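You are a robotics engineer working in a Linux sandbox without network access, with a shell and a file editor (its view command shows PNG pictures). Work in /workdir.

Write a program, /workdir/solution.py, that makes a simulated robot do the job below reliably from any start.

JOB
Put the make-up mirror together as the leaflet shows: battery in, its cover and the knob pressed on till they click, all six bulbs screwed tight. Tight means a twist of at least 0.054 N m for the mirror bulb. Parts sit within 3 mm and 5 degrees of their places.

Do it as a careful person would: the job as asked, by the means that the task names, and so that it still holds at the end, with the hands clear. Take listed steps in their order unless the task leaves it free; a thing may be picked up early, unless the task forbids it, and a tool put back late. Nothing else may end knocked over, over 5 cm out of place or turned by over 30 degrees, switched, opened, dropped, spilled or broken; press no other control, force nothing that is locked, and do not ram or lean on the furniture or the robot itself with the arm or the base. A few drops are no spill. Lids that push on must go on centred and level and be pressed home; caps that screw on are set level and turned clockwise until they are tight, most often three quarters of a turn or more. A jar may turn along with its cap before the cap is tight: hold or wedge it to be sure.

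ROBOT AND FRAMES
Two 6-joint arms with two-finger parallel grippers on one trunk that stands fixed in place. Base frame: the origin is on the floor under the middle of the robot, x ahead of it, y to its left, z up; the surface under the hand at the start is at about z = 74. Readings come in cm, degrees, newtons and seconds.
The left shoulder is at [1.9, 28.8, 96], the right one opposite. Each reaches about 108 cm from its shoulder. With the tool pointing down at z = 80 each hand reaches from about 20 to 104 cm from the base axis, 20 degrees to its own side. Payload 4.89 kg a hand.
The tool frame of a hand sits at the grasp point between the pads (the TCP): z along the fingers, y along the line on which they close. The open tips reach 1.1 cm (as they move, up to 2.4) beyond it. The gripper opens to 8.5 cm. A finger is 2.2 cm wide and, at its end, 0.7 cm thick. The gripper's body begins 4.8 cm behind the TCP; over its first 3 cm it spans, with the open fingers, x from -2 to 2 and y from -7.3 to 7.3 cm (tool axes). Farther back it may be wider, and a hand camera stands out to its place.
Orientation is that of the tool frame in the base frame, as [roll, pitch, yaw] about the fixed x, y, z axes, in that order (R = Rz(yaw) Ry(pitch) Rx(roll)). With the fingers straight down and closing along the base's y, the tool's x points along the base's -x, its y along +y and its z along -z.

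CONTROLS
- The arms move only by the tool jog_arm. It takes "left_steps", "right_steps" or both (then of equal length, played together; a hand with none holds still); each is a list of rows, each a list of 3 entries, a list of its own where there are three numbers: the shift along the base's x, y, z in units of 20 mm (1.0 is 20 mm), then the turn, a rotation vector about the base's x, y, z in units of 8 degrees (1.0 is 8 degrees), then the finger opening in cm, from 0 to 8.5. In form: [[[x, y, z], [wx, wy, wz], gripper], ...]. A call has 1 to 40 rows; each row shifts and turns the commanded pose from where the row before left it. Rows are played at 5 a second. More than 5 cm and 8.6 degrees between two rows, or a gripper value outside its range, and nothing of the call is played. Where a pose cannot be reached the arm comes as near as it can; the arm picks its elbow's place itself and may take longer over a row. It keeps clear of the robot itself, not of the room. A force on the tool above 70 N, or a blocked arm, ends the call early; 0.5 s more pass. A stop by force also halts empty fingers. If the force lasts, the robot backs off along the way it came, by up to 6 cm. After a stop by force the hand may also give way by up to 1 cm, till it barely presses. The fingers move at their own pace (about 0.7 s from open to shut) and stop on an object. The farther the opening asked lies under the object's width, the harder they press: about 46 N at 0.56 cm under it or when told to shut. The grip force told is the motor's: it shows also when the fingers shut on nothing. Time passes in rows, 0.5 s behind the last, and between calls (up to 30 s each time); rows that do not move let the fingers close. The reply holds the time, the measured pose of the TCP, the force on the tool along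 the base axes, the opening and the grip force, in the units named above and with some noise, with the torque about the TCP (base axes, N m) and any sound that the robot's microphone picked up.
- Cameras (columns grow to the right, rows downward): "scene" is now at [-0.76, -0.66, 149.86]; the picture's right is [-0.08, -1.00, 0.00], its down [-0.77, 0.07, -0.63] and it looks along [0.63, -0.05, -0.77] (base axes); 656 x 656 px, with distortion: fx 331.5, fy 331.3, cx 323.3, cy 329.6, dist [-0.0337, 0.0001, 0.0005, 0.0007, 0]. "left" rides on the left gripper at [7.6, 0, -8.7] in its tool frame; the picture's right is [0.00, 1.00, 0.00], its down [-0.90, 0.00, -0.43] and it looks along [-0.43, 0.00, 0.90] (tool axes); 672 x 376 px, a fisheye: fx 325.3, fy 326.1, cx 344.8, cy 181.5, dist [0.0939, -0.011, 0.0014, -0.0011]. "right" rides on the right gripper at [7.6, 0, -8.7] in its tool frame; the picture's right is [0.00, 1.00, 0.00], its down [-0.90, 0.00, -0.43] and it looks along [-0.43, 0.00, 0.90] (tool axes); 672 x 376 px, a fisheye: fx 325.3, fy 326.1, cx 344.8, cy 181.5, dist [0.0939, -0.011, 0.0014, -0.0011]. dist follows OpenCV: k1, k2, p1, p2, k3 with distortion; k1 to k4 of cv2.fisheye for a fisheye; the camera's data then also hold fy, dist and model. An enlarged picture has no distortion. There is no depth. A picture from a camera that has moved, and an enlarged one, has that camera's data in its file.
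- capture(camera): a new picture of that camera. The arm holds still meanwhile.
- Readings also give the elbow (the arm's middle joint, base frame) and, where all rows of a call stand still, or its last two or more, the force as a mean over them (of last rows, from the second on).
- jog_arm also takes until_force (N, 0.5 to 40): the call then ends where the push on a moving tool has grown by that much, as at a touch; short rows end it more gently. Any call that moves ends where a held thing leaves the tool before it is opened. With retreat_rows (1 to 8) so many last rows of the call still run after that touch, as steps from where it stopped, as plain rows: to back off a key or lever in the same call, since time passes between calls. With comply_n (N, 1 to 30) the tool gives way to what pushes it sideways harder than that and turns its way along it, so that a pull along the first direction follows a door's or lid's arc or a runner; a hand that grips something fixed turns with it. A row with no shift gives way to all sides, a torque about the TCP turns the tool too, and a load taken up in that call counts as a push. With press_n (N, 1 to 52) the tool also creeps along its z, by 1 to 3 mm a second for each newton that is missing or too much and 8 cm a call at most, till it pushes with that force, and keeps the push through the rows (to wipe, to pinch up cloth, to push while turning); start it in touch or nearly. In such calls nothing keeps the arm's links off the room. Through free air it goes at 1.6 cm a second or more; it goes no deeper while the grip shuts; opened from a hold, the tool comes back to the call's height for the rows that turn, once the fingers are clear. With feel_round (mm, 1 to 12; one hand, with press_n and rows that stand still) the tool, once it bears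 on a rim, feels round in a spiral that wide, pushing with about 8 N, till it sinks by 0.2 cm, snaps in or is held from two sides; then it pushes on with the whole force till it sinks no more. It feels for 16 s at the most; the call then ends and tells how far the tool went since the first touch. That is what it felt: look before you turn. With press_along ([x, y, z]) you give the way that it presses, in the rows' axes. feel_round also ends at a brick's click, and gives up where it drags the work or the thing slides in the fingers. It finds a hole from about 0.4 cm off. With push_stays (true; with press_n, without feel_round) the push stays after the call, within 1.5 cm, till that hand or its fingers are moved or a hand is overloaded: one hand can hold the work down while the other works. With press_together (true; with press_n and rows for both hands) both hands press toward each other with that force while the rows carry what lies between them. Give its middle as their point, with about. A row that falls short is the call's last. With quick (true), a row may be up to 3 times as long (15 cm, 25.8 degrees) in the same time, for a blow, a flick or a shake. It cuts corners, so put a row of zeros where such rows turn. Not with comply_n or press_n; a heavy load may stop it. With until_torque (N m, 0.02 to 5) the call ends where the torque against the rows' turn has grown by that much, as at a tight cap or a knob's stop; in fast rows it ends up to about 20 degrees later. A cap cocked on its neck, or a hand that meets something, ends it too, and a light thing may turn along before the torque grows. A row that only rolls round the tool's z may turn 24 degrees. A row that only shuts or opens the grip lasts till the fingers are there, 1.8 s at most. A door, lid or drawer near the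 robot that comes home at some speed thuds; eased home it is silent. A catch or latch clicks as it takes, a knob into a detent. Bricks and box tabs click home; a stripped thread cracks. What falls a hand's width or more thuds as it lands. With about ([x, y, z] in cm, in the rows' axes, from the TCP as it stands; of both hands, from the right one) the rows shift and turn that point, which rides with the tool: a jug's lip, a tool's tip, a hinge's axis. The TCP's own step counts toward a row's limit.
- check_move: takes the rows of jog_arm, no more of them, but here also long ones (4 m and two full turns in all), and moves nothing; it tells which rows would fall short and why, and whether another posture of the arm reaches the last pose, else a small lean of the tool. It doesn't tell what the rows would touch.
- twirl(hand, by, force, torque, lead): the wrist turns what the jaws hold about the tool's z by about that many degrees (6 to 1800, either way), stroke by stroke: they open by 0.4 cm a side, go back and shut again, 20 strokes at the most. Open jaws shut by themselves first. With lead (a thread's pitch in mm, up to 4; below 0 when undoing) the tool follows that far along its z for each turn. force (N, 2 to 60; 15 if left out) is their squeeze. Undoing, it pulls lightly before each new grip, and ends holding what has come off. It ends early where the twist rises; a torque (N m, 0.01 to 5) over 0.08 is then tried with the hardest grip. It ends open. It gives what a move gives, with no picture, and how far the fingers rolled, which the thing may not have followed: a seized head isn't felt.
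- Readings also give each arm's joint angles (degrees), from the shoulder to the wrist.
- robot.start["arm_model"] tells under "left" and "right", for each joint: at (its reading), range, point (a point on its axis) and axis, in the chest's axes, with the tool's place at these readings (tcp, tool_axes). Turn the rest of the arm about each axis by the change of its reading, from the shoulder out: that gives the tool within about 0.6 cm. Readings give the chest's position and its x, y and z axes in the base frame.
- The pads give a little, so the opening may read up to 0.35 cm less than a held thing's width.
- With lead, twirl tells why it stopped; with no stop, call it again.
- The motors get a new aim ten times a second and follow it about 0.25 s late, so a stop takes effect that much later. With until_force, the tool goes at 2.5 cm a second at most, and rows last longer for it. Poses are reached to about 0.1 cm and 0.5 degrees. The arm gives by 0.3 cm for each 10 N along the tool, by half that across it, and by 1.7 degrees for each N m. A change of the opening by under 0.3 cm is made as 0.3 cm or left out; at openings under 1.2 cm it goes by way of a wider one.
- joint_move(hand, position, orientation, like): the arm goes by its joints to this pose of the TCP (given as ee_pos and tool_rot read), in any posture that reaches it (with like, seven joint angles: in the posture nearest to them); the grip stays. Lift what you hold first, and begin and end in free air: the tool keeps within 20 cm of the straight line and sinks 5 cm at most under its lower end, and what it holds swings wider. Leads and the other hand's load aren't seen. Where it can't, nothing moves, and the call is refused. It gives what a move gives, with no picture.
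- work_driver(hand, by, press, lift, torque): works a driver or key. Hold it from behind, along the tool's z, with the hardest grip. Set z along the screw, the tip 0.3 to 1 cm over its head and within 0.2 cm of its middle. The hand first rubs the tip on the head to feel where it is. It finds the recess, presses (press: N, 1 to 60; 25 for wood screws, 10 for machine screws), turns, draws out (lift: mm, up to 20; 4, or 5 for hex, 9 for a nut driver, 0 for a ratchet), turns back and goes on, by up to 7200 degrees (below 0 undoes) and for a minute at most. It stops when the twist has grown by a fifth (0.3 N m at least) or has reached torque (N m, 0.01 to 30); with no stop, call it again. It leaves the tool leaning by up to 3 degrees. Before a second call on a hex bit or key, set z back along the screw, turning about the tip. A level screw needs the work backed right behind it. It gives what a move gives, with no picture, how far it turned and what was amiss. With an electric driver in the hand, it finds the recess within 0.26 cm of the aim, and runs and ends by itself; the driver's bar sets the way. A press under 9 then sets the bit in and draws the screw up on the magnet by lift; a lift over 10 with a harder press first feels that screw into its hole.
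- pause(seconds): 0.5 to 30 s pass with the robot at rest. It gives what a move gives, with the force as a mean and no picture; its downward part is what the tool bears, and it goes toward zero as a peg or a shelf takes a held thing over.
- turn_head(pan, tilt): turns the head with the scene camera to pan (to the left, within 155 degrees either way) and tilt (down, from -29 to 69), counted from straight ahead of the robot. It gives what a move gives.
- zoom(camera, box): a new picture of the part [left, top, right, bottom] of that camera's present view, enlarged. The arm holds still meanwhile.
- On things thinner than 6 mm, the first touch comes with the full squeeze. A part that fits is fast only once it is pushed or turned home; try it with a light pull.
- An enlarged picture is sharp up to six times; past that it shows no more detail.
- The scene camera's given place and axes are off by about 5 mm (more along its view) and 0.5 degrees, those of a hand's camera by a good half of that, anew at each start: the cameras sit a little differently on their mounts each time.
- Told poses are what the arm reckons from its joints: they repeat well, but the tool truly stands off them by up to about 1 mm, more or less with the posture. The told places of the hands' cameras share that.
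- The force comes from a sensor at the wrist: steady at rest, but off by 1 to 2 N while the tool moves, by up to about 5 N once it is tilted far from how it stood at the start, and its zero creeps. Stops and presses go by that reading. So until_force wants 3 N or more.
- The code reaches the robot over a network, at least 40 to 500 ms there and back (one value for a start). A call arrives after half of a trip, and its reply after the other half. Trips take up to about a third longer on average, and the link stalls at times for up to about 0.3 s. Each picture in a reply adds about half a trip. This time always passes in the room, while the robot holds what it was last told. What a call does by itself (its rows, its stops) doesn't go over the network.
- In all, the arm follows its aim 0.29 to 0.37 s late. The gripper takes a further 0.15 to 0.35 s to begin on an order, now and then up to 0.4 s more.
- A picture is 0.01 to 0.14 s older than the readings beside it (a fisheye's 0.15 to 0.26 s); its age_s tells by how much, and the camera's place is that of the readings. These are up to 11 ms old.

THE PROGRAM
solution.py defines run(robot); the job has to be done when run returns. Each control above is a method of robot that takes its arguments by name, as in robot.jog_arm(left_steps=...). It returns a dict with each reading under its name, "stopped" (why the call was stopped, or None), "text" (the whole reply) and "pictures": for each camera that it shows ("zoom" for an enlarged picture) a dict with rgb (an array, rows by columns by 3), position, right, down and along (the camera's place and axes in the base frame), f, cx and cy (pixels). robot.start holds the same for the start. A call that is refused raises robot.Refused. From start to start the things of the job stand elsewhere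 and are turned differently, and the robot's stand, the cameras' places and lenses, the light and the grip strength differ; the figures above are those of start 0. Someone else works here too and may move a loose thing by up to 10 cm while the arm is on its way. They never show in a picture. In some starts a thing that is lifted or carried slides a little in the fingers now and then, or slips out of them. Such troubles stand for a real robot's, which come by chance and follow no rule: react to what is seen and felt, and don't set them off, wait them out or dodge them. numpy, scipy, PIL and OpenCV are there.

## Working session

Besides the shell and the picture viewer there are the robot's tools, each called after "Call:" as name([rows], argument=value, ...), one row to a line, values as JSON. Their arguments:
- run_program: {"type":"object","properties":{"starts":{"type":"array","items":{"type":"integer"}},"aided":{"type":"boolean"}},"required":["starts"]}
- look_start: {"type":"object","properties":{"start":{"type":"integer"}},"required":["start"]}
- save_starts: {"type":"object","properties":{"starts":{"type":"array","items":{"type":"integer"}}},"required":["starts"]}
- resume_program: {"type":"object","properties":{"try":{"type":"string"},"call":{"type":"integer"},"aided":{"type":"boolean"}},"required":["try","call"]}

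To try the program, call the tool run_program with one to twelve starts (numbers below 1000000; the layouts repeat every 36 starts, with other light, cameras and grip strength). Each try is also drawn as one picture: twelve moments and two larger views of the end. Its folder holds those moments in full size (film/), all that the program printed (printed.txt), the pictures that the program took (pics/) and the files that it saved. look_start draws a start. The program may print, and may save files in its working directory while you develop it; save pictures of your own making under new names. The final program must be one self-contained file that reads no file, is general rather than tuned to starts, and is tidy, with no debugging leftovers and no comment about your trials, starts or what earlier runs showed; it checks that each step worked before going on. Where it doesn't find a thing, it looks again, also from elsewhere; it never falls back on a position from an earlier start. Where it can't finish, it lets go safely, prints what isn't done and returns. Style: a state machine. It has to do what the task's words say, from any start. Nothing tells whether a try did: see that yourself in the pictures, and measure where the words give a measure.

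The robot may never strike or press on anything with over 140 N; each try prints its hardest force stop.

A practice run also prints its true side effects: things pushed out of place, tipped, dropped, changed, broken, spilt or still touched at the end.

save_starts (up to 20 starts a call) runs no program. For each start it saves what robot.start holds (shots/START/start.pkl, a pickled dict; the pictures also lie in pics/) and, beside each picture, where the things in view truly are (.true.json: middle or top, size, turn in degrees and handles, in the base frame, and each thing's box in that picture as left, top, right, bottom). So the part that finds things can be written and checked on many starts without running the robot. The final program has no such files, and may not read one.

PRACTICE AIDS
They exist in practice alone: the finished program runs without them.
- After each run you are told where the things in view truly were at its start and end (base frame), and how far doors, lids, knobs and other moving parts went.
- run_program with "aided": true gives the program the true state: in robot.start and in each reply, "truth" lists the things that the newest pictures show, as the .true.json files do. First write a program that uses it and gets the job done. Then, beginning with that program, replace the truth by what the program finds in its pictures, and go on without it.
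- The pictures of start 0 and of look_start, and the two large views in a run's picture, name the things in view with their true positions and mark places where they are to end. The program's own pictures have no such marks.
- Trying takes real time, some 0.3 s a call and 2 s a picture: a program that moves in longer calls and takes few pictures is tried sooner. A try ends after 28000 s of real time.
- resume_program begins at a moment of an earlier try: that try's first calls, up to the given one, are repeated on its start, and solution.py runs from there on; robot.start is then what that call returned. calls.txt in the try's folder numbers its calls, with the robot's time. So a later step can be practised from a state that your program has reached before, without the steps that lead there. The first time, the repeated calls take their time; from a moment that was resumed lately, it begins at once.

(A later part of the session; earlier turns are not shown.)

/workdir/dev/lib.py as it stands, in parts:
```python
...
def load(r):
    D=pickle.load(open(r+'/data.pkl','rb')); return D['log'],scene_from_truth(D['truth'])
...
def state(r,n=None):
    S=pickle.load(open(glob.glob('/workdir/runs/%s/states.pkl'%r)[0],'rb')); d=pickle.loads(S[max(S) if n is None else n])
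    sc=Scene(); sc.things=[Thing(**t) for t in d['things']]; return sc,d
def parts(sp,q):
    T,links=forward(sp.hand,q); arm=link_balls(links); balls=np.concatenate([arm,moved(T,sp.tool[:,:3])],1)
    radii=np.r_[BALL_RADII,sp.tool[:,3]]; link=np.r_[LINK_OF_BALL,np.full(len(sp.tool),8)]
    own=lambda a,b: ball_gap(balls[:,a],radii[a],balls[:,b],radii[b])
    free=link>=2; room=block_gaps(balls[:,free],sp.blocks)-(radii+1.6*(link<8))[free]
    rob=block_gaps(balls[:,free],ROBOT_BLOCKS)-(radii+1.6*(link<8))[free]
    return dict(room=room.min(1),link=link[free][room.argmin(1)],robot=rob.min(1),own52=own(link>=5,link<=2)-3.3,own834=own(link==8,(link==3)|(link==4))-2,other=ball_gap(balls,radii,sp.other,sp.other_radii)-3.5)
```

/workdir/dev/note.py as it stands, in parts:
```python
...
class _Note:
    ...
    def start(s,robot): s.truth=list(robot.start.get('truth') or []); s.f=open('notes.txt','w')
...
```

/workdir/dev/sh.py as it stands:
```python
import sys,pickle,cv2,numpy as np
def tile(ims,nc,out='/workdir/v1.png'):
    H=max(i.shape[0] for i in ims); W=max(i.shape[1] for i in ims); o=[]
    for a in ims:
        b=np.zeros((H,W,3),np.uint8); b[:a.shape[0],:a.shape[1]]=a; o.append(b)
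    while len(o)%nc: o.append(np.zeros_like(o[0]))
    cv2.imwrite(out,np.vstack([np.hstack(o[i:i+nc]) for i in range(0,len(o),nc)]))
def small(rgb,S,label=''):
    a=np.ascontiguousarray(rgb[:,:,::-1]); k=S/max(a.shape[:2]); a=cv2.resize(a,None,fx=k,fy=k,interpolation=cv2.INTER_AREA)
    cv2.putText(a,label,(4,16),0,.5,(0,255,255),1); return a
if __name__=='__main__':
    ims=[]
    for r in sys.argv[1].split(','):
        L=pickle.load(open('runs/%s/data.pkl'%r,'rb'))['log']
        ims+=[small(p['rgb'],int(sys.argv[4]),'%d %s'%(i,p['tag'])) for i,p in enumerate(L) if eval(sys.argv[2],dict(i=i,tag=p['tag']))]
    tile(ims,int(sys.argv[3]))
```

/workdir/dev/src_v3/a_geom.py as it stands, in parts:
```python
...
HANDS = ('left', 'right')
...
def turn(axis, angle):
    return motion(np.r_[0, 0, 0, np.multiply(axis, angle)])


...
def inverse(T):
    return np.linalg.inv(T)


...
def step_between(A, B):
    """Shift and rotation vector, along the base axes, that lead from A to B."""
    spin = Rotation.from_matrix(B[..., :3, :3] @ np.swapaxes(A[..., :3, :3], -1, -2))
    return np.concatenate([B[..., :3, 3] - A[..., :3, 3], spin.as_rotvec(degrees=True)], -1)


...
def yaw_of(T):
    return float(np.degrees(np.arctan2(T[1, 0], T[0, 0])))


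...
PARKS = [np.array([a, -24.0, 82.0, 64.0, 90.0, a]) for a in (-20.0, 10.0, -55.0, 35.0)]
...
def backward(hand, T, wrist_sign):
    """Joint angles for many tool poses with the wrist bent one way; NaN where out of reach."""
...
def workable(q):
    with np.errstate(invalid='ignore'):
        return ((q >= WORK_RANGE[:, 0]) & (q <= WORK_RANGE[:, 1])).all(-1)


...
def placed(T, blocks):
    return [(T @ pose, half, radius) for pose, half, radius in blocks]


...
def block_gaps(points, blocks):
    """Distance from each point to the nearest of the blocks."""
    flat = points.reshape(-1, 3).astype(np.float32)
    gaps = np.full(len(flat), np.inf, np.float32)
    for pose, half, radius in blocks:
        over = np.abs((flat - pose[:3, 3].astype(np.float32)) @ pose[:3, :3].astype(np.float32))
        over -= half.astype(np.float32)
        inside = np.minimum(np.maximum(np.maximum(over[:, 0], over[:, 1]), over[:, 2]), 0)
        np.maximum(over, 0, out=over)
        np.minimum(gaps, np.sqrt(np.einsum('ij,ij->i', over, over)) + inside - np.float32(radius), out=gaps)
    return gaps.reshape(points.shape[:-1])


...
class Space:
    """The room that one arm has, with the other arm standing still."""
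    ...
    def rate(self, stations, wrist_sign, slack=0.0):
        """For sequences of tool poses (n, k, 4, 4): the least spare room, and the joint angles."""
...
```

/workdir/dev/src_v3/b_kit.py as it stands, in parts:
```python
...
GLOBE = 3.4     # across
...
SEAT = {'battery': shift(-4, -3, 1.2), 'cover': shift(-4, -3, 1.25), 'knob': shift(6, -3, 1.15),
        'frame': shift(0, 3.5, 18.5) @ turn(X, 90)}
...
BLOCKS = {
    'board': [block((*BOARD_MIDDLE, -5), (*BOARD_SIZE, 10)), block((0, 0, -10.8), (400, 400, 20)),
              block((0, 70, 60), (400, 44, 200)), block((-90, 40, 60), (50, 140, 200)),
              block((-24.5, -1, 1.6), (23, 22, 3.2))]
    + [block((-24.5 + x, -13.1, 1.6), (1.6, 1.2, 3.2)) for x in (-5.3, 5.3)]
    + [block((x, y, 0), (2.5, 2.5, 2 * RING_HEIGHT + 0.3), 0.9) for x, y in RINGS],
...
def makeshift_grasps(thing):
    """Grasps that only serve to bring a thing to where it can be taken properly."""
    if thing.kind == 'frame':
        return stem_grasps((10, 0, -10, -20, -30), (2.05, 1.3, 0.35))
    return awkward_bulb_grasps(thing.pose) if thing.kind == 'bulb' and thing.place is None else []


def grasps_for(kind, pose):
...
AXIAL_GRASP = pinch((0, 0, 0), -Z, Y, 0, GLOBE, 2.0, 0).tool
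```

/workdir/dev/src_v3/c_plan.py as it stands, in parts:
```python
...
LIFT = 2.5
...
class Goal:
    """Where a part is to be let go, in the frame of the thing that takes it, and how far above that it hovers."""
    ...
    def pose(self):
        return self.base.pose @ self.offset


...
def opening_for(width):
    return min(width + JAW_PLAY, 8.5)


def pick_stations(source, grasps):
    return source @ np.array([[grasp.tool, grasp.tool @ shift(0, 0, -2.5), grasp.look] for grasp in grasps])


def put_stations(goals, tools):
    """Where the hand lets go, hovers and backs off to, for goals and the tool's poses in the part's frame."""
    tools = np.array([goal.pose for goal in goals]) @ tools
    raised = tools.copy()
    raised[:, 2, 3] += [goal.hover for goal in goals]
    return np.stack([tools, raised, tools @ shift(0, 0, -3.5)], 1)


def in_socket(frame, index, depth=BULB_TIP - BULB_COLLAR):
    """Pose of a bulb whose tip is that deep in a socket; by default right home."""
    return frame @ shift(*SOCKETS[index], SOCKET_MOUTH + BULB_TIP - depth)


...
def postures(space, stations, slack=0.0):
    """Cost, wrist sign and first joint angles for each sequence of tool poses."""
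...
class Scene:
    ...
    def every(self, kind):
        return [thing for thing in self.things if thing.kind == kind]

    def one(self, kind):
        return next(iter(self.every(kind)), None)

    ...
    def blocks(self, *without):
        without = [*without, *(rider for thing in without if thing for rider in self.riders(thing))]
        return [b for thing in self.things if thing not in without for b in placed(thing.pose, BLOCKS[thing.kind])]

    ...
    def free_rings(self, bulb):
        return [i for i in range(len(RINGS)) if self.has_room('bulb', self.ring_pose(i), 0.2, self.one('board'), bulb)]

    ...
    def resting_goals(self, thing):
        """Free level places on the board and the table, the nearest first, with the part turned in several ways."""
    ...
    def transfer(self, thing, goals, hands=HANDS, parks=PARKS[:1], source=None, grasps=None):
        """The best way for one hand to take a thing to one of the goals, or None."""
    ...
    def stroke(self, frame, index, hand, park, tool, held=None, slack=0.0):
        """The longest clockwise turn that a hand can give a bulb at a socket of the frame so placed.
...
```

View /workdir/v1.png

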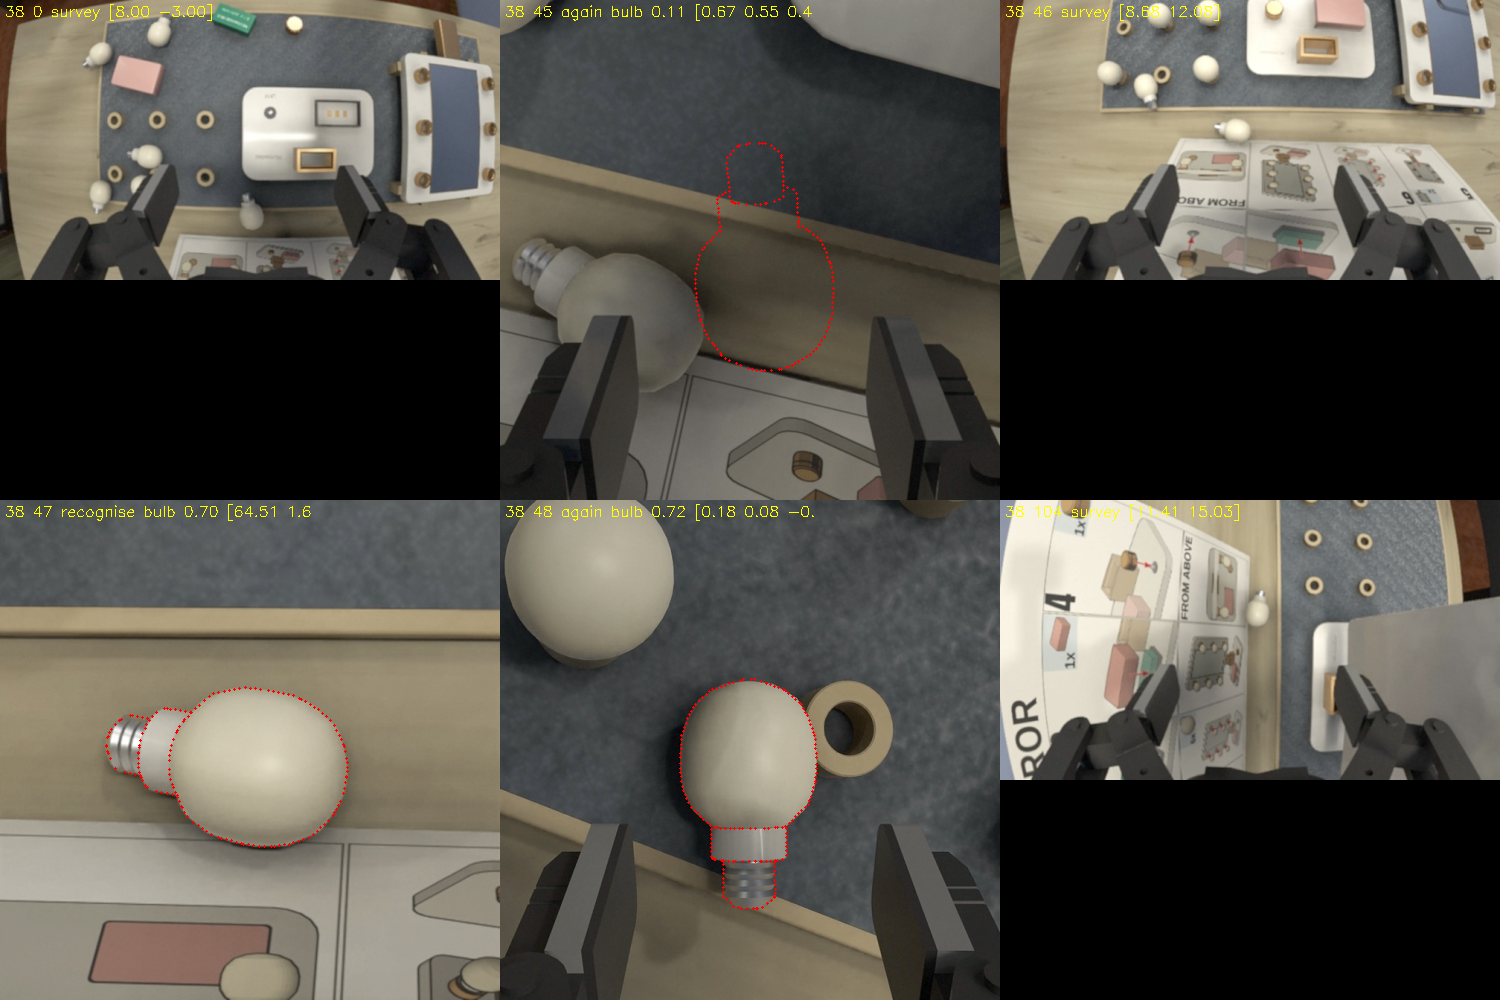

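```bash
cd /workdir; cat > /tmp/t20.py <<'E'
exec(open('/workdir/dev/lib.py').read())
S=pickle.load(open(glob.glob('/workdir/runs/023_start38/states.pkl')[0],'rb')); print(sorted(S))
n=max(k for k in S if k<=243)
sc,d=state('023_start38',n)
B=sc.one('board').pose; print(B[:3,3],yaw_of(B), (inverse(B)@sc.one('leaflet').pose)[:3,3], yaw_of(inverse(B)@sc.one('leaflet').pose))
b=[b for b in sc.every('bulb') if b.place is None][0]
print((inverse(B)@b.pose))
for name,G in (('normal',grasps_for('bulb',b.pose)),('awk',makeshift_grasps(b))):
  for hand in HANDS:
    for w in sorted({g.width for g in G}):
        grp=[g for g in G if g.width==w]
        sp=Space(hand,sc.blocks(b),PARKS[0],opening_for(w))
        st=pick_stations(b.pose,grp)
        for sign in (1,-1):
            room,q=sp.rate(st,sign,5.0); room-=5
            i=np.argsort(-room)[:2]
            for k in i:
                if np.isfinite(room[k]):
                    P=parts(sp,q[k]); print(name,hand,w,sign,'%.2f'%room[k],'dis %.1f'%grp[k].dislike,{a:v.round(2) for a,v in P.items()})
                    break
E
python /tmp/t20.py
```

```text
[0, 1, 2, 3, 4, 5, 6, 7, 8, 9, 10, 11, 12, 13, 14, 15, 16, 17, 18, 19, 20, 21, 22, 23, 24, 25, 26, 27, 28, 29, 30, 31, 32, 33, 34, 35, 36, 37, 38, 39, 40, 41, 42, 43, 44, 45, 46, 47, 48, 49, 50, 51, 52, 53, 54, 55, 56, 57, 58, 59, 60, 61, 62, 63, 64, 65, 66, 67, 68, 69, 70, 71, 72, 73, 74, 75, 76, 77, 78, 79, 80, 81, 82, 83, 84, 85, 86, 87, 88, 89, 90, 91, 92, 93, 94, 95, 96, 97, 98, 99, 100, 101, 102, 103, 104, 105, 106, 107, 108, 109, 110, 111, 112, 113, 114, 115, 116, 117, 118, 119, 120, 121, 122, 123, 124, 125, 126, 127, 128, 129, 130, 131, 132, 133, 134, 135, 136, 137, 138, 139, 140, 141, 142, 143, 144, 145, 146, 147, 148, 149, 150, 151, 152, 153, 154, 155, 156, 157, 158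, 159, 160, 161, 162, 163, 164, 165, 166, 167, 168, 169, 170, 171, 172, 173, 174, 175, 176, 177, 178, 179, 180, 181, 182, 183, 184, 185, 186, 187, 188, 189, 190, 191, 192, 193, 194, 195, 196, 197, 198, 199, 200, 201, 202, 203, 204, 205, 206, 207, 208, 209, 210, 211, 212, 213, 214, 215, 216, 217, 218, 219, 220, 221, 222, 223, 224, 225, 226, 227, 228, 229, 230, 231, 232, 233, 234, 235, 236, 237, 238, 239, 240, 241, 242, 243, 244, 245, 246, 247, 248, 249, 250, 251, 252, 253, 254, 255, 256, 257, 258, 259, 260, 261, 262, 263, 264, 265, 266, 267, 268, 269, 270, 271, 272, 273, 274, 275, 276, 277, 278, 279, 280, 281, 282, 283, 284, 285, 286, 287, 288, 289, 290, 291, 292, 293, 294, 295, 296, 297, 298, 299, 300, 301, 302, 303, 304, 305, 306, 307, 308, 309, 310, 311, 312, 313, 314, 315, 316, 317, 318, 319, 320, 321, 322, 323, 324, 325, 326, 327, 328, 329, 330, 331, 332, 333, 334, 335, 336, 337, 338, 339, 340, 341, 342, 343, 344, 345, 346, 347, 348, 349, 350, 351, 352, 353, 354, 355, 356, 357, 358, 359, 360, 361, 362, 363, 364, 365, 366, 367, 368, 369, 370, 371, 372, 373, 374, 375, 376, 377, 378, 379, 380, 381, 382, 383, 384, 385, 386, 387, 388, 389, 390, 391, 392, 393, 394, 395, 396, 397, 398, 399, 400, 401, 402, 403, 404, 405, 406, 407, 408, 409, 410, 411, 412, 413, 414, 415, 416, 417, 418, 419, 420, 421, 422, 423, 424, 425, 426, 427, 428, 429, 430, 431, 432, 433, 434, 435, 436, 437, 438, 439, 440, 441, 442, 443, 444, 445, 446, 447, 448, 449, 450, 451, 452, 453, 454, 455, 456, 457, 458, 459, 460, 461, 462, 463, 464, 465, 466, 467, 468, 469, 470, 471, 472, 473, 474, 475, 476, 477, 478, 479, 480, 481, 482, 483, 484, 485, 486, 487, 488, 489, 490, 491, 492, 493, 494, 495, 496, 497, 498, 499, 500, 501, 502, 503, 504, 505, 506, 507, 508, 509, 510, 511, 512, 513, 514, 515, 516, 517, 518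, 519, 520, 521, 522, 523, 524, 525, 526, 527, 528, 529, 530, 531, 532, 533, 534, 535, 536, 537, 538, 539, 540, 541, 542, 543, 544, 545, 546, 547, 548, 549, 550, 551, 552, 553, 554, 555, 556, 557, 558, 559, 560, 561, 562, 563, 564, 565, 566, 567, 568, 569, 570, 571, 572, 573, 574, 575, 576, 577, 578, 579, 580, 581, 582, 583, 584, 585, 586, 587, 588, 589, 590, 591, 592, 593, 594, 595, 596, 597, 598, 599, 600, 601, 602, 603, 604, 605, 606, 607, 608, 609, 610, 611, 612, 613, 614, 615, 616, 617, 618, 619, 620, 621, 622, 623, 624, 625, 626, 627, 628, 629, 630, 631, 632, 633, 634, 635, 636, 637, 638, 639, 640, 641, 642, 643, 644, 645, 646, 647, 648, 649, 650, 651, 652, 653, 654, 655, 656, 657, 658, 659]
[49.47 13.04 74.8 ] -89.87620328297263 [-0.23 26.02 -0.8 ] -0.8458033901830697
[[-0.18  0.38 -0.91 11.45]
 [-0.98 -0.08  0.16 15.01]
 [-0.01  0.92  0.39  1.07]
 [ 0.    0.    0.    1.  ]]
normal left 3.4 1 -0.18 dis 3.9 {'room': array([-0.18,  1.34,  4.  ]), 'link': array([8, 8, 8]), 'robot': array([5.42, 5.42, 5.42]), 'own52': array([25.01, 24.6 , 23.97]), 'own834': array([8.86, 8.86, 8.85]), 'other': array([35.94, 35.54, 34.87])}
normal left 3.4 -1 -0.18 dis 3.9 {'room': array([-0.18,  1.34,  4.  ]), 'link': array([8, 8, 8]), 'robot': array([5.42, 5.42, 5.42]), 'own52': array([19.99, 19.85, 19.66]), 'own834': array([9.01, 9.01, 9.01]), 'other': array([36.17, 36.04, 35.93])}
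normal right 3.4 1 -0.18 dis 3.9 {'room': array([-0.18,  1.34,  4.  ]), 'link': array([8, 8, 8]), 'robot': array([5.4, 5.4, 5.4]), 'own52': array([26.48, 26.42, 26.32]), 'own834': array([6.4 , 6.37, 6.35]), 'other': array([29.31, 28.4 , 27.49])}
normal right 3.4 -1 -0.18 dis 3.9 {'room': array([-0.18,  1.34,  4.  ]), 'link': array([8, 8, 8]), 'robot': array([5.4, 5.4, 5.4]), 'own52': array([17.41, 17.3 , 17.15]), 'own834': array([6.4 , 6.26, 6.08]), 'other': array([28.57, 28.75, 28.33])}
awk left 3.4 1 0.33 dis 8.3 {'room': array([0.33, 1.91, 3.85]), 'link': array([8, 8, 8]), 'robot': array([5.45, 5.45, 5.46]), 'own52': array([25.48, 25.2 , 24.91]), 'own834': array([11.17, 11.19, 11.21]), 'other': array([38.32, 38.27, 37.77])}
awk left 3.4 -1 0.33 dis 8.3 {'room': array([0.33, 1.91, 3.85]), 'link': array([8, 8, 8]), 'robot': array([5.45, 5.45, 5.46]), 'own52': array([18.22, 18.09, 17.92]), 'own834': array([11.17, 11.19, 11.21]), 'other': array([37.84, 38.28, 38.8 ])}
awk left 5.699999999999999 1 -0.52 dis 7.7 {'room': array([-0.52,  1.48,  3.43]), 'link': array([8, 8, 8]), 'robot': array([5.4, 5.4, 5.4]), 'own52': array([26.  , 25.98, 25.96]), 'own834': array([6.69, 6.71, 6.72]), 'other': array([31.51, 31.14, 30.74])}
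awk left 5.699999999999999 -1 -1.49 dis 8.7 {'room': array([-1.49, -0.83, -0.58]), 'link': array([8, 8, 8]), 'robot': array([5.4, 5.4, 5.4]), 'own52': array([21.62, 21.43, 21.16]), 'own834': array([3.53, 3.25, 2.9 ]), 'other': array([27.22, 25.57, 23.72])}
awk right 3.4 1 0.33 dis 8.3 {'room': array([0.33, 1.91, 3.85]), 'link': array([8, 8, 8]), 'robot': array([5.4, 5.4, 5.4]), 'own52': array([26.1 , 26.07, 26.04]), 'own834': array([6.59, 6.59, 6.59]), 'other': array([30.41, 30.14, 29.88])}
awk right 3.4 -1 0.10 dis 8.8 {'room': array([0.1 , 1.48, 4.09]), 'link': array([8, 8, 8]), 'robot': array([5.4, 5.4, 5.4]), 'own52': array([18.24, 18.1 , 17.92]), 'own834': array([6.7 , 6.66, 6.61]), 'other': array([29.81, 29.48, 29.01])}
awk right 5.699999999999999 1 -0.52 dis 7.7 {'room': array([-0.52,  1.48,  3.43]), 'link': array([8, 8, 8]), 'robot': array([5.45, 5.45, 5.46]), 'own52': array([26.07, 25.94, 25.81]), 'own834': array([11.85, 11.87, 11.89]), 'other': array([38.33, 38.58, 38.77])}
awk right 5.699999999999999 -1 -0.52 dis 7.7 {'room': array([-0.52,  1.48,  3.43]), 'link': array([8, 8, 8]), 'robot': array([5.45, 5.45, 5.46]), 'own52': array([17.38, 17.29, 17.16]), 'own834': array([11.78, 11.73, 11.66]), 'other': array([37.17, 37.62, 38.14])}
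```

```bash
cd /workdir; cat > /tmp/t21.py <<'E'
exec(open('/workdir/dev/lib.py').read())
sc,d=state('023_start38',243)
B=sc.one('board').pose
b=[b for b in sc.every('bulb') if b.place is None][0]
G=makeshift_grasps(b)
print([ (t.kind,t.place) for t in sc.things])
print('free rings',sc.free_rings(b))
p=sc.transfer(b,[Goal(b,np.eye(4),hover=LIFT)],grasps=G); print(p and (p.hand,p.cost,p.grasp.dislike))
places=sc.resting_goals(b); print(len(places))
t=time.time(); p=sc.transfer(b,places[:16],grasps=G); print(p and (p.hand,p.cost,p.grasp.dislike), time.time()-t)
sp=Space('left',sc.blocks(b),PARKS[0],opening_for(3.4))
grp=[g for g in G if g.width==3.4]
cost,sign,q=postures(sp,pick_stations(b.pose,grp))
ok=np.flatnonzero(np.isfinite(cost)); print(len(ok))
for i in ok[:12]:
    g=grp[i]; T=inverse(B)@b.pose@g.tool
    st=put_stations(places[:16],np.array([g.tool]*16)); room,qq=sp.rate(st,1,5); print('dis %.1f'%g.dislike,'z',T[:3,2],'y',T[:3,1],(room-5).max().round(2))
E
python /tmp/t21.py
```

```text
[('board', None), ('foot', None), ('frame', None), ('leaflet', None), ('cover', 'seat'), ('battery', 'seat'), ('bulb', ('ring', 0)), ('bulb', ('ring', 3)), ('bulb', ('ring', 4)), ('knob', 'seat'), ('bulb', ('ring', 2)), ('bulb', ('ring', 5)), ('bulb', None)]
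free rings [1]
('left', np.float64(8.750955457687377), 8.35)
174
None 0.28969502449035645
11
dis 7.3 z [ 0.32  0.2  -0.93] y [-0.79 -0.49 -0.37] -0.96
dis 8.3 z [ 0.32  0.2  -0.93] y [-0.79 -0.49 -0.37] -0.7
dis 8.5 z [-0.06  0.38 -0.92] y [-0.78 -0.59 -0.19] -0.02
dis 8.0 z [-0.03  0.49 -0.87] y [-0.6  -0.71 -0.37] -0.29
dis 8.8 z [ 0.12  0.48 -0.87] y [-0.79 -0.49 -0.37] -0.51
dis 8.8 z [ 0.48 -0.1  -0.87] y [-0.79 -0.49 -0.37] -0.89
dis 7.3 z [ 0.32  0.2  -0.93] y [0.79 0.49 0.37] -0.96
dis 8.3 z [ 0.32  0.2  -0.93] y [0.79 0.49 0.37] -0.7
dis 8.5 z [-0.06  0.38 -0.92] y [0.78 0.59 0.19] -0.02
dis 8.0 z [-0.03  0.49 -0.87] y [0.6  0.71 0.37] -0.29
dis 8.8 z [ 0.12  0.48 -0.87] y [0.79 0.49 0.37] -0.51
```

```bash
cd /workdir; grep -n -E "take|SETBACK|stroke|twirled|find again|stopped" runs/023_start14/notes.txt | cut -c1-170 | tail -32; cat > /tmp/t22.py <<'E'
exec(open('/workdir/dev/lib.py').read())
sc,d=state('023_start14')
fr=sc.one('frame').pose; B=sc.one('board').pose
print(B[:3,3],yaw_of(B),sc.one('foot').pose[:3,3],yaw_of(sc.one('foot').pose),step_between(sc.one('foot').pose@SEAT['frame'],fr))
for i in range(6):
    print(i,[[int(max(sc.stroke(fr,i,h,p,AXIAL_GRASP,None,s).length for p in PARKS)) for h in HANDS] for s in (-0.5,-0.25,0,0.2,0.5,1.0)])
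for i in (1,):
  for hand in HANDS:
    blocks = sc.blocks(sc.one('frame')) + placed(fr, BLOCKS['frame'])+[b for k in range(6) if k != i for b in placed(in_socket(fr, k), BLOCKS['bulb'])]
    sp=Space(hand,blocks,PARKS[0],opening_for(GLOBE))
    for sign in (1,-1):
      for ang in range(0,360,45):
        st=np.array([in_socket(fr,i,dp)@turn(Z,-ang)@AXIAL_GRASP for dp in (-1.5,1.2)])
        q=backward(hand,st,sign)
        if workable(q).all(): 
            P=parts(sp,q); print(hand,sign,ang,q[0].round(0),{a:v.min().round(2) for a,v in P.items() if a!='link'},P['link'])
E
python /tmp/t22.py | sed 's/np.float64//g; s/np.float32//g'
```

```text
90:385 c170 take bulb left 2.70 0.35 -1.00 -20.00 ('ring', 0)
92:405 c175 SETBACK stand_bulbs the bulb lies differently from what was planned for
93:405 c175 take bulb left 4.09 2.55 1.00 -20.00 ('ring', 0)
102:445 c191 take bulb right 3.61 2.35 1.00 10.00 ('ring', 4)
111:492 c210 take bulb left 3.23 2.17 1.00 -20.00 None
118:534 c227 take bulb left 0.74 0.15 1.00 -20.00 ('ring', 2)
127:574 c244 find again foot 0.83 |foo err [0.08 -0.05 -0.00] tilt 0/0 #61
128:574 c244 take foot left 0.05 0.00 1.00 -20.00 None
136:614 c264 find again foot 0.80 |foo err [0.07 -0.07 -0.00] tilt 0/0 #65
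137:614 c264 take frame left 2.28 0.00 1.00 -20.00 seat
141:646 c275 stopped None ["left hand out of reach, approached as far as the arm can: row 40 (row 40: the arm can't take that pose from this posture; short by 0.5 cm and 
142:646 c275 SETBACK raise_frame the left hand was stopped on its way: a pose was out of reach
147:679 c288 find again foot 0.84 |foo err [0.02 -0.02 -0.00] tilt 0/0 #69
148:679 c288 take frame left 2.06 0.00 1.00 -20.00 seat
155:727 c306 stopped stopped in row 2 (left hand): it sank and bears again, or is held from two sides; the commanded pose is now the measured one []
159:733 c310 take bulb left 0.00 0.00 1.00 -20.00 ('ring', 2)
162:760 c320 stroke 0 -1.00 285.00 330.00
172:919 c365 twirled 0 [120, 120, 120, 120, 120, (39, 'the twist at t'), (0, 'the twist at t')] 1.08 [] |bul err [0.01 -0.01 -0.06] tilt 90/90 |fra err [0.00 0.05 -0.03] 
174:923 c368 take bulb left 0.00 0.00 1.00 -20.00 ('ring', 3)
177:947 c377 stroke 2 -1.00 315.00 330.00
184:989 c395 take bulb left 0.00 0.00 1.00 -20.00 ('ring', 5)
187:1008 c402 stroke 1 -1.00 315.00 135.00
196:1157 c442 twirled 2 [120, 120, 120, 120, 120, (38, 'the twist at t'), (0, 'the twist at t')] 1.08 [] |bul err [0.05 0.06 -0.04] tilt 91/90 |fra err [-0.05 0.05 0.00] 
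198:1161 c445 take bulb left 0.00 0.00 1.00 -20.00 ('ring', 1)
201:1179 c452 stroke 3 -1.00 285.00 330.00
212:1335 c499 twirled 3 [120, 120, 120, 120, 120, (39, 'the twist at t'), (0, 'the twist at t')] 1.08 [] |bul err [-0.14 0.08 -0.06] tilt 91/90 |fra err [-0.09 0.10 -0.03
214:1339 c502 take bulb left 0.00 0.00 1.00 -20.00 ('ring', 4)
217:1359 c510 stroke 4 -1.00 300.00 330.00
229:1511 c553 twirled 4 [120, 120, 120, 120, 120, (39, 'the twist at t'), (0, 'the twist at t')] 1.08 [] |bul err [0.16 0.01 0.06] tilt 91/90 |fra err [0.04 0.04 -0.01] t
231:1515 c556 take bulb left 1.40 1.40 1.00 -20.00 ('ring', 0)
234:1533 c563 stroke 5 -1.00 90.00 315.00
244:1680 c602 twirled 5 [120, 120, 120, 120, 120, (38, 'the twist at t'), (0, 'the twist at t')] 1.08 [] |bul err [-0.02 0.09 -0.01] tilt 92/91 |fra err [-0.11 0.11 -0.03
[49.48 57.89 74.8 ] -89.95715866864683 [53.6  57.84 76.4 ] -89.61106976492148 [-0.41  0.05 -0.02 -0.07 -1.63  0.26]
0 [[285, 0], [285, 0], [285, 0], [300, 0], [315, 0], [315, 0]]
1 [[0, 0], [0, 0], [0, 0], [0, 0], [0, 0], [0, 0]]
2 [[315, 0], [315, 0], [315, 0], [315, 0], [315, 0], [315, 0]]
3 [[315, 0], [315, 0], [315, 0], [315, 0], [315, 0], [315, 0]]
4 [[315, 0], [315, 0], [315, 0], [315, 0], [315, 0], [315, 0]]
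5 [[315, 0], [315, 0], [315, 0], [315, 0], [315, 0], [315, 0]]
left 1 0 [-63.  75. 144. -48.  28. -87.] {'room': (-5.06), 'robot': (-5.06), 'own52': (0.48), 'own834': (11.66), 'other': (45.07)} [4 6]
left 1 45 [ -63.   75.  144.  -48.   28. -132.] {'room': (-5.06), 'robot': (-5.06), 'own52': (0.48), 'own834': (10.19), 'other': (45.07)} [4 6]
left 1 135 [-63.  75. 144. -48.  28. 138.] {'room': (-5.06), 'robot': (-5.06), 'own52': (0.48), 'own834': (11.68), 'other': (45.07)} [4 6]
left 1 180 [-63.  75. 144. -48.  28.  93.] {'room': (-5.06), 'robot': (-5.06), 'own52': (0.48), 'own834': (11.68), 'other': (45.07)} [4 6]
left 1 225 [-63.  75. 144. -48.  28.  48.] {'room': (-5.06), 'robot': (-5.06), 'own52': (0.48), 'own834': (11.68), 'other': (45.07)} [4 6]
left 1 270 [-63.  75. 144. -48.  28.   3.] {'room': (-5.06), 'robot': (-5.06), 'own52': (0.48), 'own834': (11.68), 'other': (45.07)} [4 6]
left 1 315 [-63.  75. 144. -48.  28. -42.] {'room': (-5.06), 'robot': (-5.06), 'own52': (0.48), 'own834': (11.68), 'other': (45.07)} [4 6]
```

```bash
cd /workdir; cat > /tmp/t22.py <<'E'
exec(open('/workdir/dev/lib.py').read())
sc,d=state('023_start14')
fr=sc.one('frame').pose; B=sc.one('board').pose
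for name,F in (('seen',fr),('nominal',sc.one('foot').pose@SEAT['frame'])):
  for i in (0,1,2,3,4,5):
    st=np.array([in_socket(F,i,dp)@turn(Z,-20)@AXIAL_GRASP for dp in (-1.5,1.2)])
    print(name,i,backward('left',st,-1).round(1).tolist())
import pickle
D=pickle.load(open('start0/start.pkl','rb')) if os.path.exists('start0/start.pkl') else pickle.load(open(glob.glob('shots/*/start.pkl')[0],'rb'))
print([j['range'] for j in D['arm_model']['left']['joints']] if 'joints' in D['arm_model']['left'] else D['arm_model']['left'])
E
python /tmp/t22.py | sed 's/np.float64//g; s/np.float32//g' | cut -c1-400; grep -n "socket" runs/023_start14/notes.txt | cut -c1-150 | head -20
```

```text
seen 0 [[-77.1, 24.9, 143.7, 85.6, -13.7, 76.8], [-71.8, 25.8, 140.2, 81.1, -19.0, 74.8]]
seen 1 [[-62.6, 22.1, 158.9, 94.5, -28.1, 73.1], [-55.1, 22.1, 154.1, 89.0, -35.6, 72.3]]
seen 2 [[-77.6, 8.4, 142.2, 67.7, -13.2, 77.0], [-72.2, 10.6, 138.8, 64.6, -18.5, 74.9]]
seen 3 [[-63.3, -5.2, 156.4, 64.7, -27.4, 73.2], [-55.6, -0.5, 152.0, 64.3, -35.1, 72.4]]
seen 4 [[-78.0, -4.7, 137.6, 50.3, -12.7, 77.3], [-72.6, -1.5, 134.4, 48.1, -18.1, 75.1]]
seen 5 [[-64.0, -23.3, 149.7, 40.0, -26.7, 73.3], [-56.2, -16.7, 146.0, 42.2, -34.5, 72.4]]
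nominal 0 [[-76.7, 23.5, 141.5, 75.1, -13.7, 70.0], [-71.4, 24.7, 138.5, 73.2, -19.0, 70.0]]
nominal 1 [[-62.3, 18.8, 157.6, 86.5, -28.1, 70.0], [-54.9, 19.8, 153.0, 82.8, -35.5, 70.0]]
nominal 2 [[-76.7, 8.3, 139.4, 57.8, -13.7, 70.0], [-71.4, 10.5, 136.6, 57.0, -19.0, 70.0]]
nominal 3 [[-62.3, -6.0, 154.3, 58.3, -28.1, 70.0], [-54.9, -1.2, 150.2, 59.0, -35.5, 70.0]]
nominal 4 [[-76.7, -3.4, 134.4, 41.0, -13.7, 70.0], [-71.4, -0.6, 131.8, 41.2, -19.0, 70.0]]
nominal 5 [[-62.3, -21.8, 147.3, 35.5, -28.1, 70.0], [-54.9, -15.7, 143.9, 38.1, -35.5, 70.0]]
{'at': [-5.4, 18.31, 0.0, 85.3, 103.61, 89.98, -5.4], 'range': [[-170.0, 170.0], [-95.0, 112.0], [0.0, 0.0], [2.0, 164.0], [-66.0, 273.0], [-170.0, 170.0], [-175.0, 175.0]], 'point': [[6.0, 42.0, 0.0], [7.3, 28.26, 0.0], [7.3, 28.26, 0.0], [19.36, 42.56, 40.35], [57.29, 46.14, 31.12], [58.49, 33.5, 31.12], [68.44, 34.44, 21.12]], 'axis': [[0.0, 0.0, -1.0], [-0.0941, 0.9956, 0.0], [0.0, 0.0, 0.0], 
164:774 c324 socket 0 0.68 [0.12 0.06 -0.01 -0.09 -0.20 0.00] |fra err [0.01 0.03 0.01] tilt 90/90 #76
170:810 c341 socket 0 0.71 [-0.09 -0.00 -0.04 -0.04 0.01 0.57] |fra err [0.00 0.05 -0.03] tilt 90/90 #78
179:961 c381 socket 2 0.72 [0.07 0.04 0.03 0.09 0.06 -0.72] |fra err [-0.03 0.07 -0.01] tilt 90/90 #83
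189:1025 c406 socket 1 0.74 [0.03 0.04 -0.02 -0.08 -0.06 0.24] |fra err [-0.03 0.13 -0.04] tilt 90/90 #87
194:1054 c423 socket 2 0.68 [-0.07 -0.07 0.04 0.02 -0.28 -0.51] |fra err [-0.05 0.05 0.00] tilt 91/90 #89
203:1186 c455 socket 3 0.80 [0.02 0.03 -0.04 -0.05 -0.16 0.26] |fra err [-0.05 0.08 -0.04] tilt 91/90 #94
210:1227 c476 socket 3 0.81 [-0.10 -0.10 0.00 0.03 -0.17 0.34] |fra err [-0.09 -0.00 -0.03] tilt 91/90 #96
219:1366 c513 socket 4 0.73 [0.12 -0.02 0.01 0.08 0.11 -0.19] |fra err [-0.02 0.09 -0.03] tilt 91/90 #101
227:1409 c536 socket 4 0.71 [-0.05 0.03 0.03 0.12 -0.20 -0.17] |fra err [-0.06 0.04 -0.01] tilt 91/90 #103
236:1540 c566 socket 5 0.83 [-0.13 0.07 -0.03 -0.13 -0.50 0.15] |fra err [-0.01 0.09 -0.04] tilt 91/91 #108
242:1578 c585 socket 5 0.84 [-0.11 -0.08 0.00 -0.04 -0.24 0.30] |fra err [-0.11 0.01 -0.03] tilt 92/91 #110
```

```bash
cd /workdir; python - <<'E'
import json,glob
f=sorted(glob.glob('shots/0/pics/*scene*.true.json'))[0]
d=json.load(open(f))
print(type(d), list(d)[:10] if isinstance(d,dict) else len(d))
items=d if isinstance(d,list) else d.get('things',d)
for t in items: print(json.dumps(t)[:260])
E
ls runs/023_start14; cat dev/resume.py; cat dev/x3.py | head -30
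```

```text
<class 'dict'> ['time_s', 'things']
{"name": "mirror battery", "centre": [73.4, 12.6, 75.8], "size": [6.2, 3.2, 2.0], "yaw": -20.0, "tilt": 0, "foot_top_z": [74.8, 76.8], "box": [249, 292, 266, 312]}
{"name": "mirror frame", "centre": [93.7, 23.0, 78.7], "size": [20.0, 30.0, 3.0], "yaw": -135.0, "tilt": 0, "foot_top_z": [77.2, 80.2], "box": [188, 227, 279, 284]}
{"name": "battery cover", "centre": [54.2, -5.1, 76.0], "size": [7.7, 4.7, 2.5], "yaw": 63.0, "tilt": 0, "foot_top_z": [74.8, 77.3], "box": [303, 336, 334, 361]}
{"name": "dimmer knob", "centre": [55.9, 8.2, 75.3], "size": [2.6, 2.6, 1.7], "yaw": -31.0, "tilt": 28, "foot_top_z": [73.9, 76.8], "box": [265, 342, 276, 353]}
{"name": "mirror bulb", "centre": [65.7, -3.1, 76.5], "size": [3.4, 3.4, 5.5], "yaw": 74.0, "tilt": 90, "foot_top_z": [74.1, 78.9], "box": [304, 307, 316, 324]}
{"name": "mirror bulb", "centre": [43.4, -13.9, 75.7], "size": [3.4, 3.4, 5.5], "yaw": 101.0, "tilt": 90, "foot_top_z": [74.0, 77.4], "box": [345, 373, 367, 386]}
{"name": "mirror bulb", "centre": [64.8, -18.2, 76.5], "size": [3.4, 3.4, 5.5], "yaw": 159.0, "tilt": 90, "foot_top_z": [74.5, 78.5], "box": [350, 311, 370, 322]}
{"name": "mirror bulb", "centre": [79.9, -11.0, 76.5], "size": [3.4, 3.4, 5.5], "yaw": -134.0, "tilt": 90, "foot_top_z": [74.2, 78.8], "box": [324, 276, 338, 289]}
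{"name": "mirror bulb", "centre": [70.7, -28.5, 75.5], "size": [3.4, 3.4, 5.5], "yaw": -7.0, "tilt": 69, "foot_top_z": [72.7, 78.4], "box": [382, 298, 394, 309]}
{"name": "mirror bulb", "centre": [51.7, -28.6, 75.5], "size": [3.4, 3.4, 5.5], "yaw": -32.0, "tilt": 69, "foot_top_z": [72.6, 78.5], "box": [393, 346, 415, 358]}
{"name": "mirror parts board", "centre": [77.4, 6.0, 76.0], "size": [72.0, 32.0, 4.0], "yaw": -135.0, "tilt": 0, "foot_top_z": [74.0, 78.0], "box": [173, 251, 401, 393]}
{"name": "mirror foot", "centre": [79.6, 2.5, 77.4], "size": [20.0, 13.5, 5.2], "yaw": -135.0, "tilt": 0, "foot_top_z": [74.8, 80.0], "box": [256, 265, 324, 314]}
{"name": "mirror leaflet", "centre": [101.0, -12.6, 87.3], "size": [42.0, 19.3, 26.5], "yaw": -133.0, "tilt": 0, "foot_top_z": [74.0, 100.5], "box": [271, 157, 399, 288]}
calls.txt
film
film.png
log.pkl
notes.txt
pics
printed.txt
solution.py
states.pkl
import sys,pickle,base64,glob
r,n=sys.argv[1],int(sys.argv[2])
S=pickle.load(open(glob.glob('/workdir/runs/%s*/states.pkl'%r)[0],'rb'))
s=''.join(open(f).read() for f in sorted(glob.glob('/workdir/dev/src/*.py')))+open('/workdir/dev/note.py').read()
s+='RESUME=(%d,%r)\n'%(n,base64.b64encode(S[n]))
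if len(sys.argv)>3: s+=open(sys.argv[3]).read()
open('/workdir/solution.py','w').write(s); compile(s,'s','exec')

import re
def run(robot):
    note.start(robot); job = Job(robot); w = note.worker = job.worker; arms = w.arms
    w.scene.things = []
    rng = np.random.default_rng(int(abs(robot.start['left_ee_pos'][0]) * 100))
    out = []
    for hand in HANDS:
        tool = arms.tool(hand); arms.line(hand, shift(0, 0, max(110 - tool[2, 3], 0)) @ tool, 4)
    for hand in HANDS: w.travel(hand, PARKS[0])
    hand = 'left'
    for base in (np.array([-20, -30, 115, 70, 90, 0.]), np.array([-20, -30, 115, 70, -70, 0.])):
        w.travel(hand, base)
        q0 = arms.joints(hand); note('base', q0)
        sp = Space(hand, [], PARKS[0], 8.5)
        n = 0
        while n < 130:
            q = np.array([rng.uniform(-90, 30), rng.uniform(-45, 60), 140, rng.uniform(0, 260), np.sign(base[4]) * rng.uniform(15, 150), rng.uniform(-120, 120)])
            if q[4] < 0: q[3] = rng.uniform(-20, 160)
            line = np.linspace(q0, q, 15)
            if sp.gaps(line).min() < 2.0: continue
            n += 1
            sweep = np.array([q + [0, 0, k, 0, 0, 0] for k in range(1, 27)])
            Q = np.vstack([line, sweep]); T = forward(hand, Q)[0]; T[0] = arms.tool(hand)
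            steps = step_between(T[:-1], T[1:])
            rows = [[(s[:3] / 2).tolist(), (s[3:] / 8).tolist(), 8.5] for s in steps]
            try: r = robot.check_move(left_steps=rows)['text']
            except robot.Refused as e: r = 'refused ' + str(e)
            out.append((Q[1:], r))
    pickle.dump(out, open('sweeps.pkl', 'wb'))
```

```bash
cd /workdir; cat dev/src/da_find.py
```

```text
# ---------------------------------------------------------------- finding things

COUNT = {'cover': 1, 'battery': 1, 'bulb': 6, 'knob': 1}
GOOD_FIT = 0.45
TOP_EDGES = {'foot': [rectangle((0, 0, 0), (20, 13.5), 2.25)],
             'frame': [rectangle((0, 0, 0.9), (20, 23), 1.2), rectangle((0, 0, 0.9), (11.2, 20.4))]}
KIT_OUTLINE = [Marking(rectangle((*BOARD_MIDDLE, 0), BOARD_SIZE - 1.0))] + [
    Marking(moved(pose, edge)) for kind, pose in (('foot', FOOT_ON_BOARD), ('frame', FRAME_IN_CRADLE))
    for edge in TOP_EDGES[kind]]


def find_level(views, shape, poses, tries=5, spacing=6.5):
    """The best fit of a flat shape near any of many poses, and its quality."""
    ends = np.vstack([piece.ends for piece in shape])
    cuts = (np.linalg.norm(ends[:, 1] - ends[:, 0], axis=1) / spacing).astype(int)
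    points = np.array([a + (b - a) * (k + 0.5) / n for (a, b), n in zip(ends, cuts) for k in range(n)])
    tangents = np.repeat(unit(ends[:, 1] - ends[:, 0]), cuts, 0)
    scores = []
    for part in np.array_split(poses, len(poses) // 2000 + 1):
        total, seen = 0, 0
        for view in views:
            pixels = view.project(moved(part, points))
            normals = unit(view.project(moved(part, points + 0.1 * tangents)) - pixels)[..., ::-1] * (1, -1)
            total = total + along_edges(view, pixels, normals, 6).sum(1)
            seen = seen + view.holds(pixels).sum(1)
        scores.append(total / (seen + 0.4 * len(points)))
    scores, fits = np.concatenate(scores), []
    for _ in range(tries):
        guess = poses[scores.argmax()]
        fits.append(fit(views, shape, guess, (2, 2, 0, 0, 0, 3)))
        scores[np.abs(step_between(guess, poses)).max(1) < 8] = -1
    return best_of(fits)


def find_board(views):
    spots = motion([(x, y, BOARD_Z, 0, 0, 0) for x in np.arange(30, 105, 2.5) for y in np.arange(-70, 80, 2.5)])
    return find_level(views, KIT_OUTLINE, np.concatenate([spots @ turn(Z, yaw) for yaw in range(-180, 1, 5)]))


def find_leaflet(views, board):
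    card = [Marking(moved(LEAFLET_FACE, rectangle((0, 14.85, 0), (42.3, 29.7))))]
    spots = motion([(x, y, TABLE_Z - BOARD_Z, 0, 0, yaw)
                    for x in range(-24, 20, 2) for y in np.arange(21, 32, 1.5) for yaw in range(-9, 10, 3)])
    return find_level(views, card, board @ spots, 3)


def find_moved(view, scene, thing):
    """The foot or the lying frame, anywhere near where it was, and the quality of the fit."""
    heights = [BOARD_Z + RESTING_HEIGHT[thing.kind]] + [BOARD_Z + FRAME_IN_CRADLE[2, 3]] * (thing.kind == 'frame')
    outline, guesses = [Marking(edge) for edge in TOP_EDGES[thing.kind]], []
    for height in heights:
        spots = motion([(thing.pose[0, 3] + x, thing.pose[1, 3] + y, height, 0, 0, 0)
                        for x, y in product(np.arange(-15, 15.1, 1.0), repeat=2)])
        level, _ = find_level([view], outline, np.concatenate([spots @ turn(Z, a) for a in range(0, 180, 5)]), 4, 2.2)
        guesses += [level, level @ turn(Z, 180)]
    return fit_large(view, thing.kind, guesses, scene.blockers(thing))


def fit_large(view, kind, guesses, blockers):
    """Fits the foot or the lying frame; height and tilt stay as guessed unless the picture speaks against that."""
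    kept, free = (best_of(fit([view], SHAPE[kind], guess, doubt, blockers) for guess in guesses)
                  for doubt in ((0.5, 0.5, 0, 0, 0, 1.5), (0.6, 0.6, 0.6, 3, 3, 2)))
    return free if free[1] > kept[1] + 0.04 else kept


def ground_under(spots):
    """Height of board or table under points given in the board's frame."""
    return np.where((np.abs(spots[..., :2] - BOARD_MIDDLE) < BOARD_SIZE / 2).all(-1), 0, TABLE_Z - BOARD_Z)


def likeness(view, kind, points):
    """How much the picture looks like a part of this kind at each point: by its tint, or by being round."""
    centres = view.project(points)[:, None]
    colours = np.log(cv2.GaussianBlur(view.rgb, (0, 0), 1.0) + 6)
    if kind in ('battery', 'cover'):
        red, green, blue = sample(colours, centres)[:, 0].T
        pink = red - 1.55 * green + 0.55 * blue
        pink -= np.median(pink)
        if kind == 'battery':
            return np.clip(pink / -0.35, 0, 1)
        return np.clip(pink / 0.15, 0, 1) * (green > np.median(green) - 0.4) * (pink < 0.5)
    sight = unit(points - view.eye)
    across = unit(np.cross(sight, X))
    spokes = circle((0, 0, 0), 1, 20)[:, :2] @ np.stack([across, np.cross(sight, across)], 1)
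    radius = 1.8 if kind == 'bulb' else 1.4
    rim = view.project(points[:, None] + radius * spokes)
    inside = np.concatenate([centres, view.project(points[:, None] + 0.5 * radius * spokes[:, ::3])], 1)
    patchy = np.ptp(sample(colours, inside)[..., 1], axis=1)
    return along_edges(view, rim, unit(rim - centres), 2.0).mean(1) * np.clip(1.4 - 0.8 * patchy, 0.4, 1)


def likely_spots(view, scene, kind):
    """Points where the view may show a part of this kind that is not known yet, the likeliest first."""
    board = scene.one('board')
    xs, ys = np.arange(-55, 60, 0.4), np.arange(-24.5, 42, 0.4)
    spots = np.stack([*np.meshgrid(xs, ys), np.zeros((len(ys), len(xs)))], -1).reshape(-1, 3)
    spots[:, 2] = ground_under(spots) + RESTING_HEIGHT[kind]
    points = moved(board.pose, spots)
    clear = (view.eye[2] - points[:, 2] > 0.66 * np.linalg.norm(view.eye - points, axis=1)) & (
        block_gaps(points, scene.blocks(board)) > 0.4)
    clear[clear] = view.sees(points[clear], scene.blockers(board))
    if kind == 'knob':
        clear &= np.linalg.norm(spots[:, None, :2] - RINGS, axis=2).min(1) > 1.8
    score = np.zeros(len(spots))
    if clear.any():
        score[clear] = np.concatenate([likeness(view, kind, part) for part in np.array_split(points[clear], 2)])
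    score = cv2.GaussianBlur(score.reshape(len(ys), -1), (0, 0), 3 if kind in ('battery', 'cover') else 0.5).ravel()
    while score.max() > 0.33:
        best = points[score.argmax()]
        score[np.linalg.norm(points - best, axis=1) < 2.6] = 0
        if block_gaps(best, scene.blocks(board)) > 0.4:
            yield best


def likely_poses(view, kind, point):
    """The three ways of lying near the point that suit the picture best."""
    if kind == 'bulb':
        ways = [turn(Z, yaw) @ turn(X, tilt) for yaw in range(0, 360, 15) for tilt in (70, 90)]
    else:
        ways = [turn(Z, yaw) for yaw in range(0, 1 if kind == 'knob' else 180, 12)]
    nudges = motion([(x, y, 0, 0, 0, 0) for x, y in product(np.linspace(-0.9, 0.9, 9), repeat=2)])
    ranked = []
    for guess in shift(*point) @ np.array(ways):
        line = Outline(view, SHAPE[kind], guess, (), 80)
        score = line.agreement(nudges @ guess, 0.15) / (len(line.points) + 10)
        ranked.append((score.max(), nudges[score.argmax()] @ guess))
    return [guess for _, guess in sorted(ranked, key=lambda found: -found[0])[:3]]


def recognise(view, scene, kind, point):
    """The part of this kind that the view shows near the point, or None."""
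    blockers = scene.blockers()
    for index in range(len(RINGS)) if kind == 'bulb' else ():
        standing = scene.ring_pose(index)
        if np.linalg.norm(np.cross(standing[:3, 3] - point, unit(point - view.eye))) < 1.0:
            pose, quality = fit([view], SHAPE[kind], standing, (0.15, 0.15, 0.05, 1, 1, 0), blockers)
            if quality > 0.55 and distance(pose, standing) < 0.45:
                return Thing(kind, standing, ('ring', index))
    pose, quality = fit_loose(view, scene, kind, likely_poses(view, kind, point), blockers)
    note('recognise', kind, round(quality, 2), pose, view=view, items=[(kind, pose)])  # DEV
    good = quality > GOOD_FIT and scene.has_room(kind, pose, -0.9, scene.one('board'))
    return Thing(kind, pose) if good else None


def fit_loose(view, scene, kind, guesses, blockers):
    """The best fit of a loose part from any of the guesses, and its quality."""
    if kind != 'bulb':
        return best_of(fit_flat(view, scene, kind, guess, blockers) for guess in guesses)

    def fit_bulb(guess):
        pose, quality = fit([view], SHAPE[kind], guess, (0.3, 0.3, 0.3, 8, 8, 8), blockers)
        neck_seen = view.sees(moved(pose, [(0, 0, -2.3), (0, 0, -3.5)]), [*blockers, (pose, SHAPE[kind][:1])])
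        return pose, quality - 0.1 * (abs(pose[2, 2]) > 0.6) - 0.08 * (not neck_seen.any())

    pose, quality = best_of(fit_bulb(guess) for guess in guesses)
    # The globe alone makes a fair fit, whichever way the thread points.
    headings = range(0, 360, 24) if 0.3 < quality < 0.64 else ()
    return best_of([(pose, quality)] + [fit_bulb(shift(*pose[:3, 3]) @ turn(Z, a) @ turn(X, 83)) for a in headings])


def fit_flat(view, scene, kind, guess, blockers):
    """Fits battery, cover or knob; one that seems to lie level on board or table is taken to do so exactly."""
    tilt, spin = (10, 0) if kind == 'knob' else (5, 5)
    pose, quality = fit([view], SHAPE[kind], guess, (0.3, 0.3, 0.3, tilt, tilt, spin), blockers)

    def levelled(T):
        height = BOARD_Z + ground_under(moved(inverse(scene.one('board').pose), T[:3, 3])) + RESTING_HEIGHT[kind]
        sight = T[:3, 3] - view.eye
        level = shift(*(view.eye + sight * (height - view.eye[2]) / sight[2])) @ turn(Z, yaw_of(T))
        return fit([view], SHAPE[kind], level, (0.15, 0.15, 0, 0, 0, spin / 2), blockers)

    level, level_quality = best_of(levelled(T) for T in (guess, pose))
    return (level, level_quality) if level_quality > quality - 0.04 else (pose, quality)
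```

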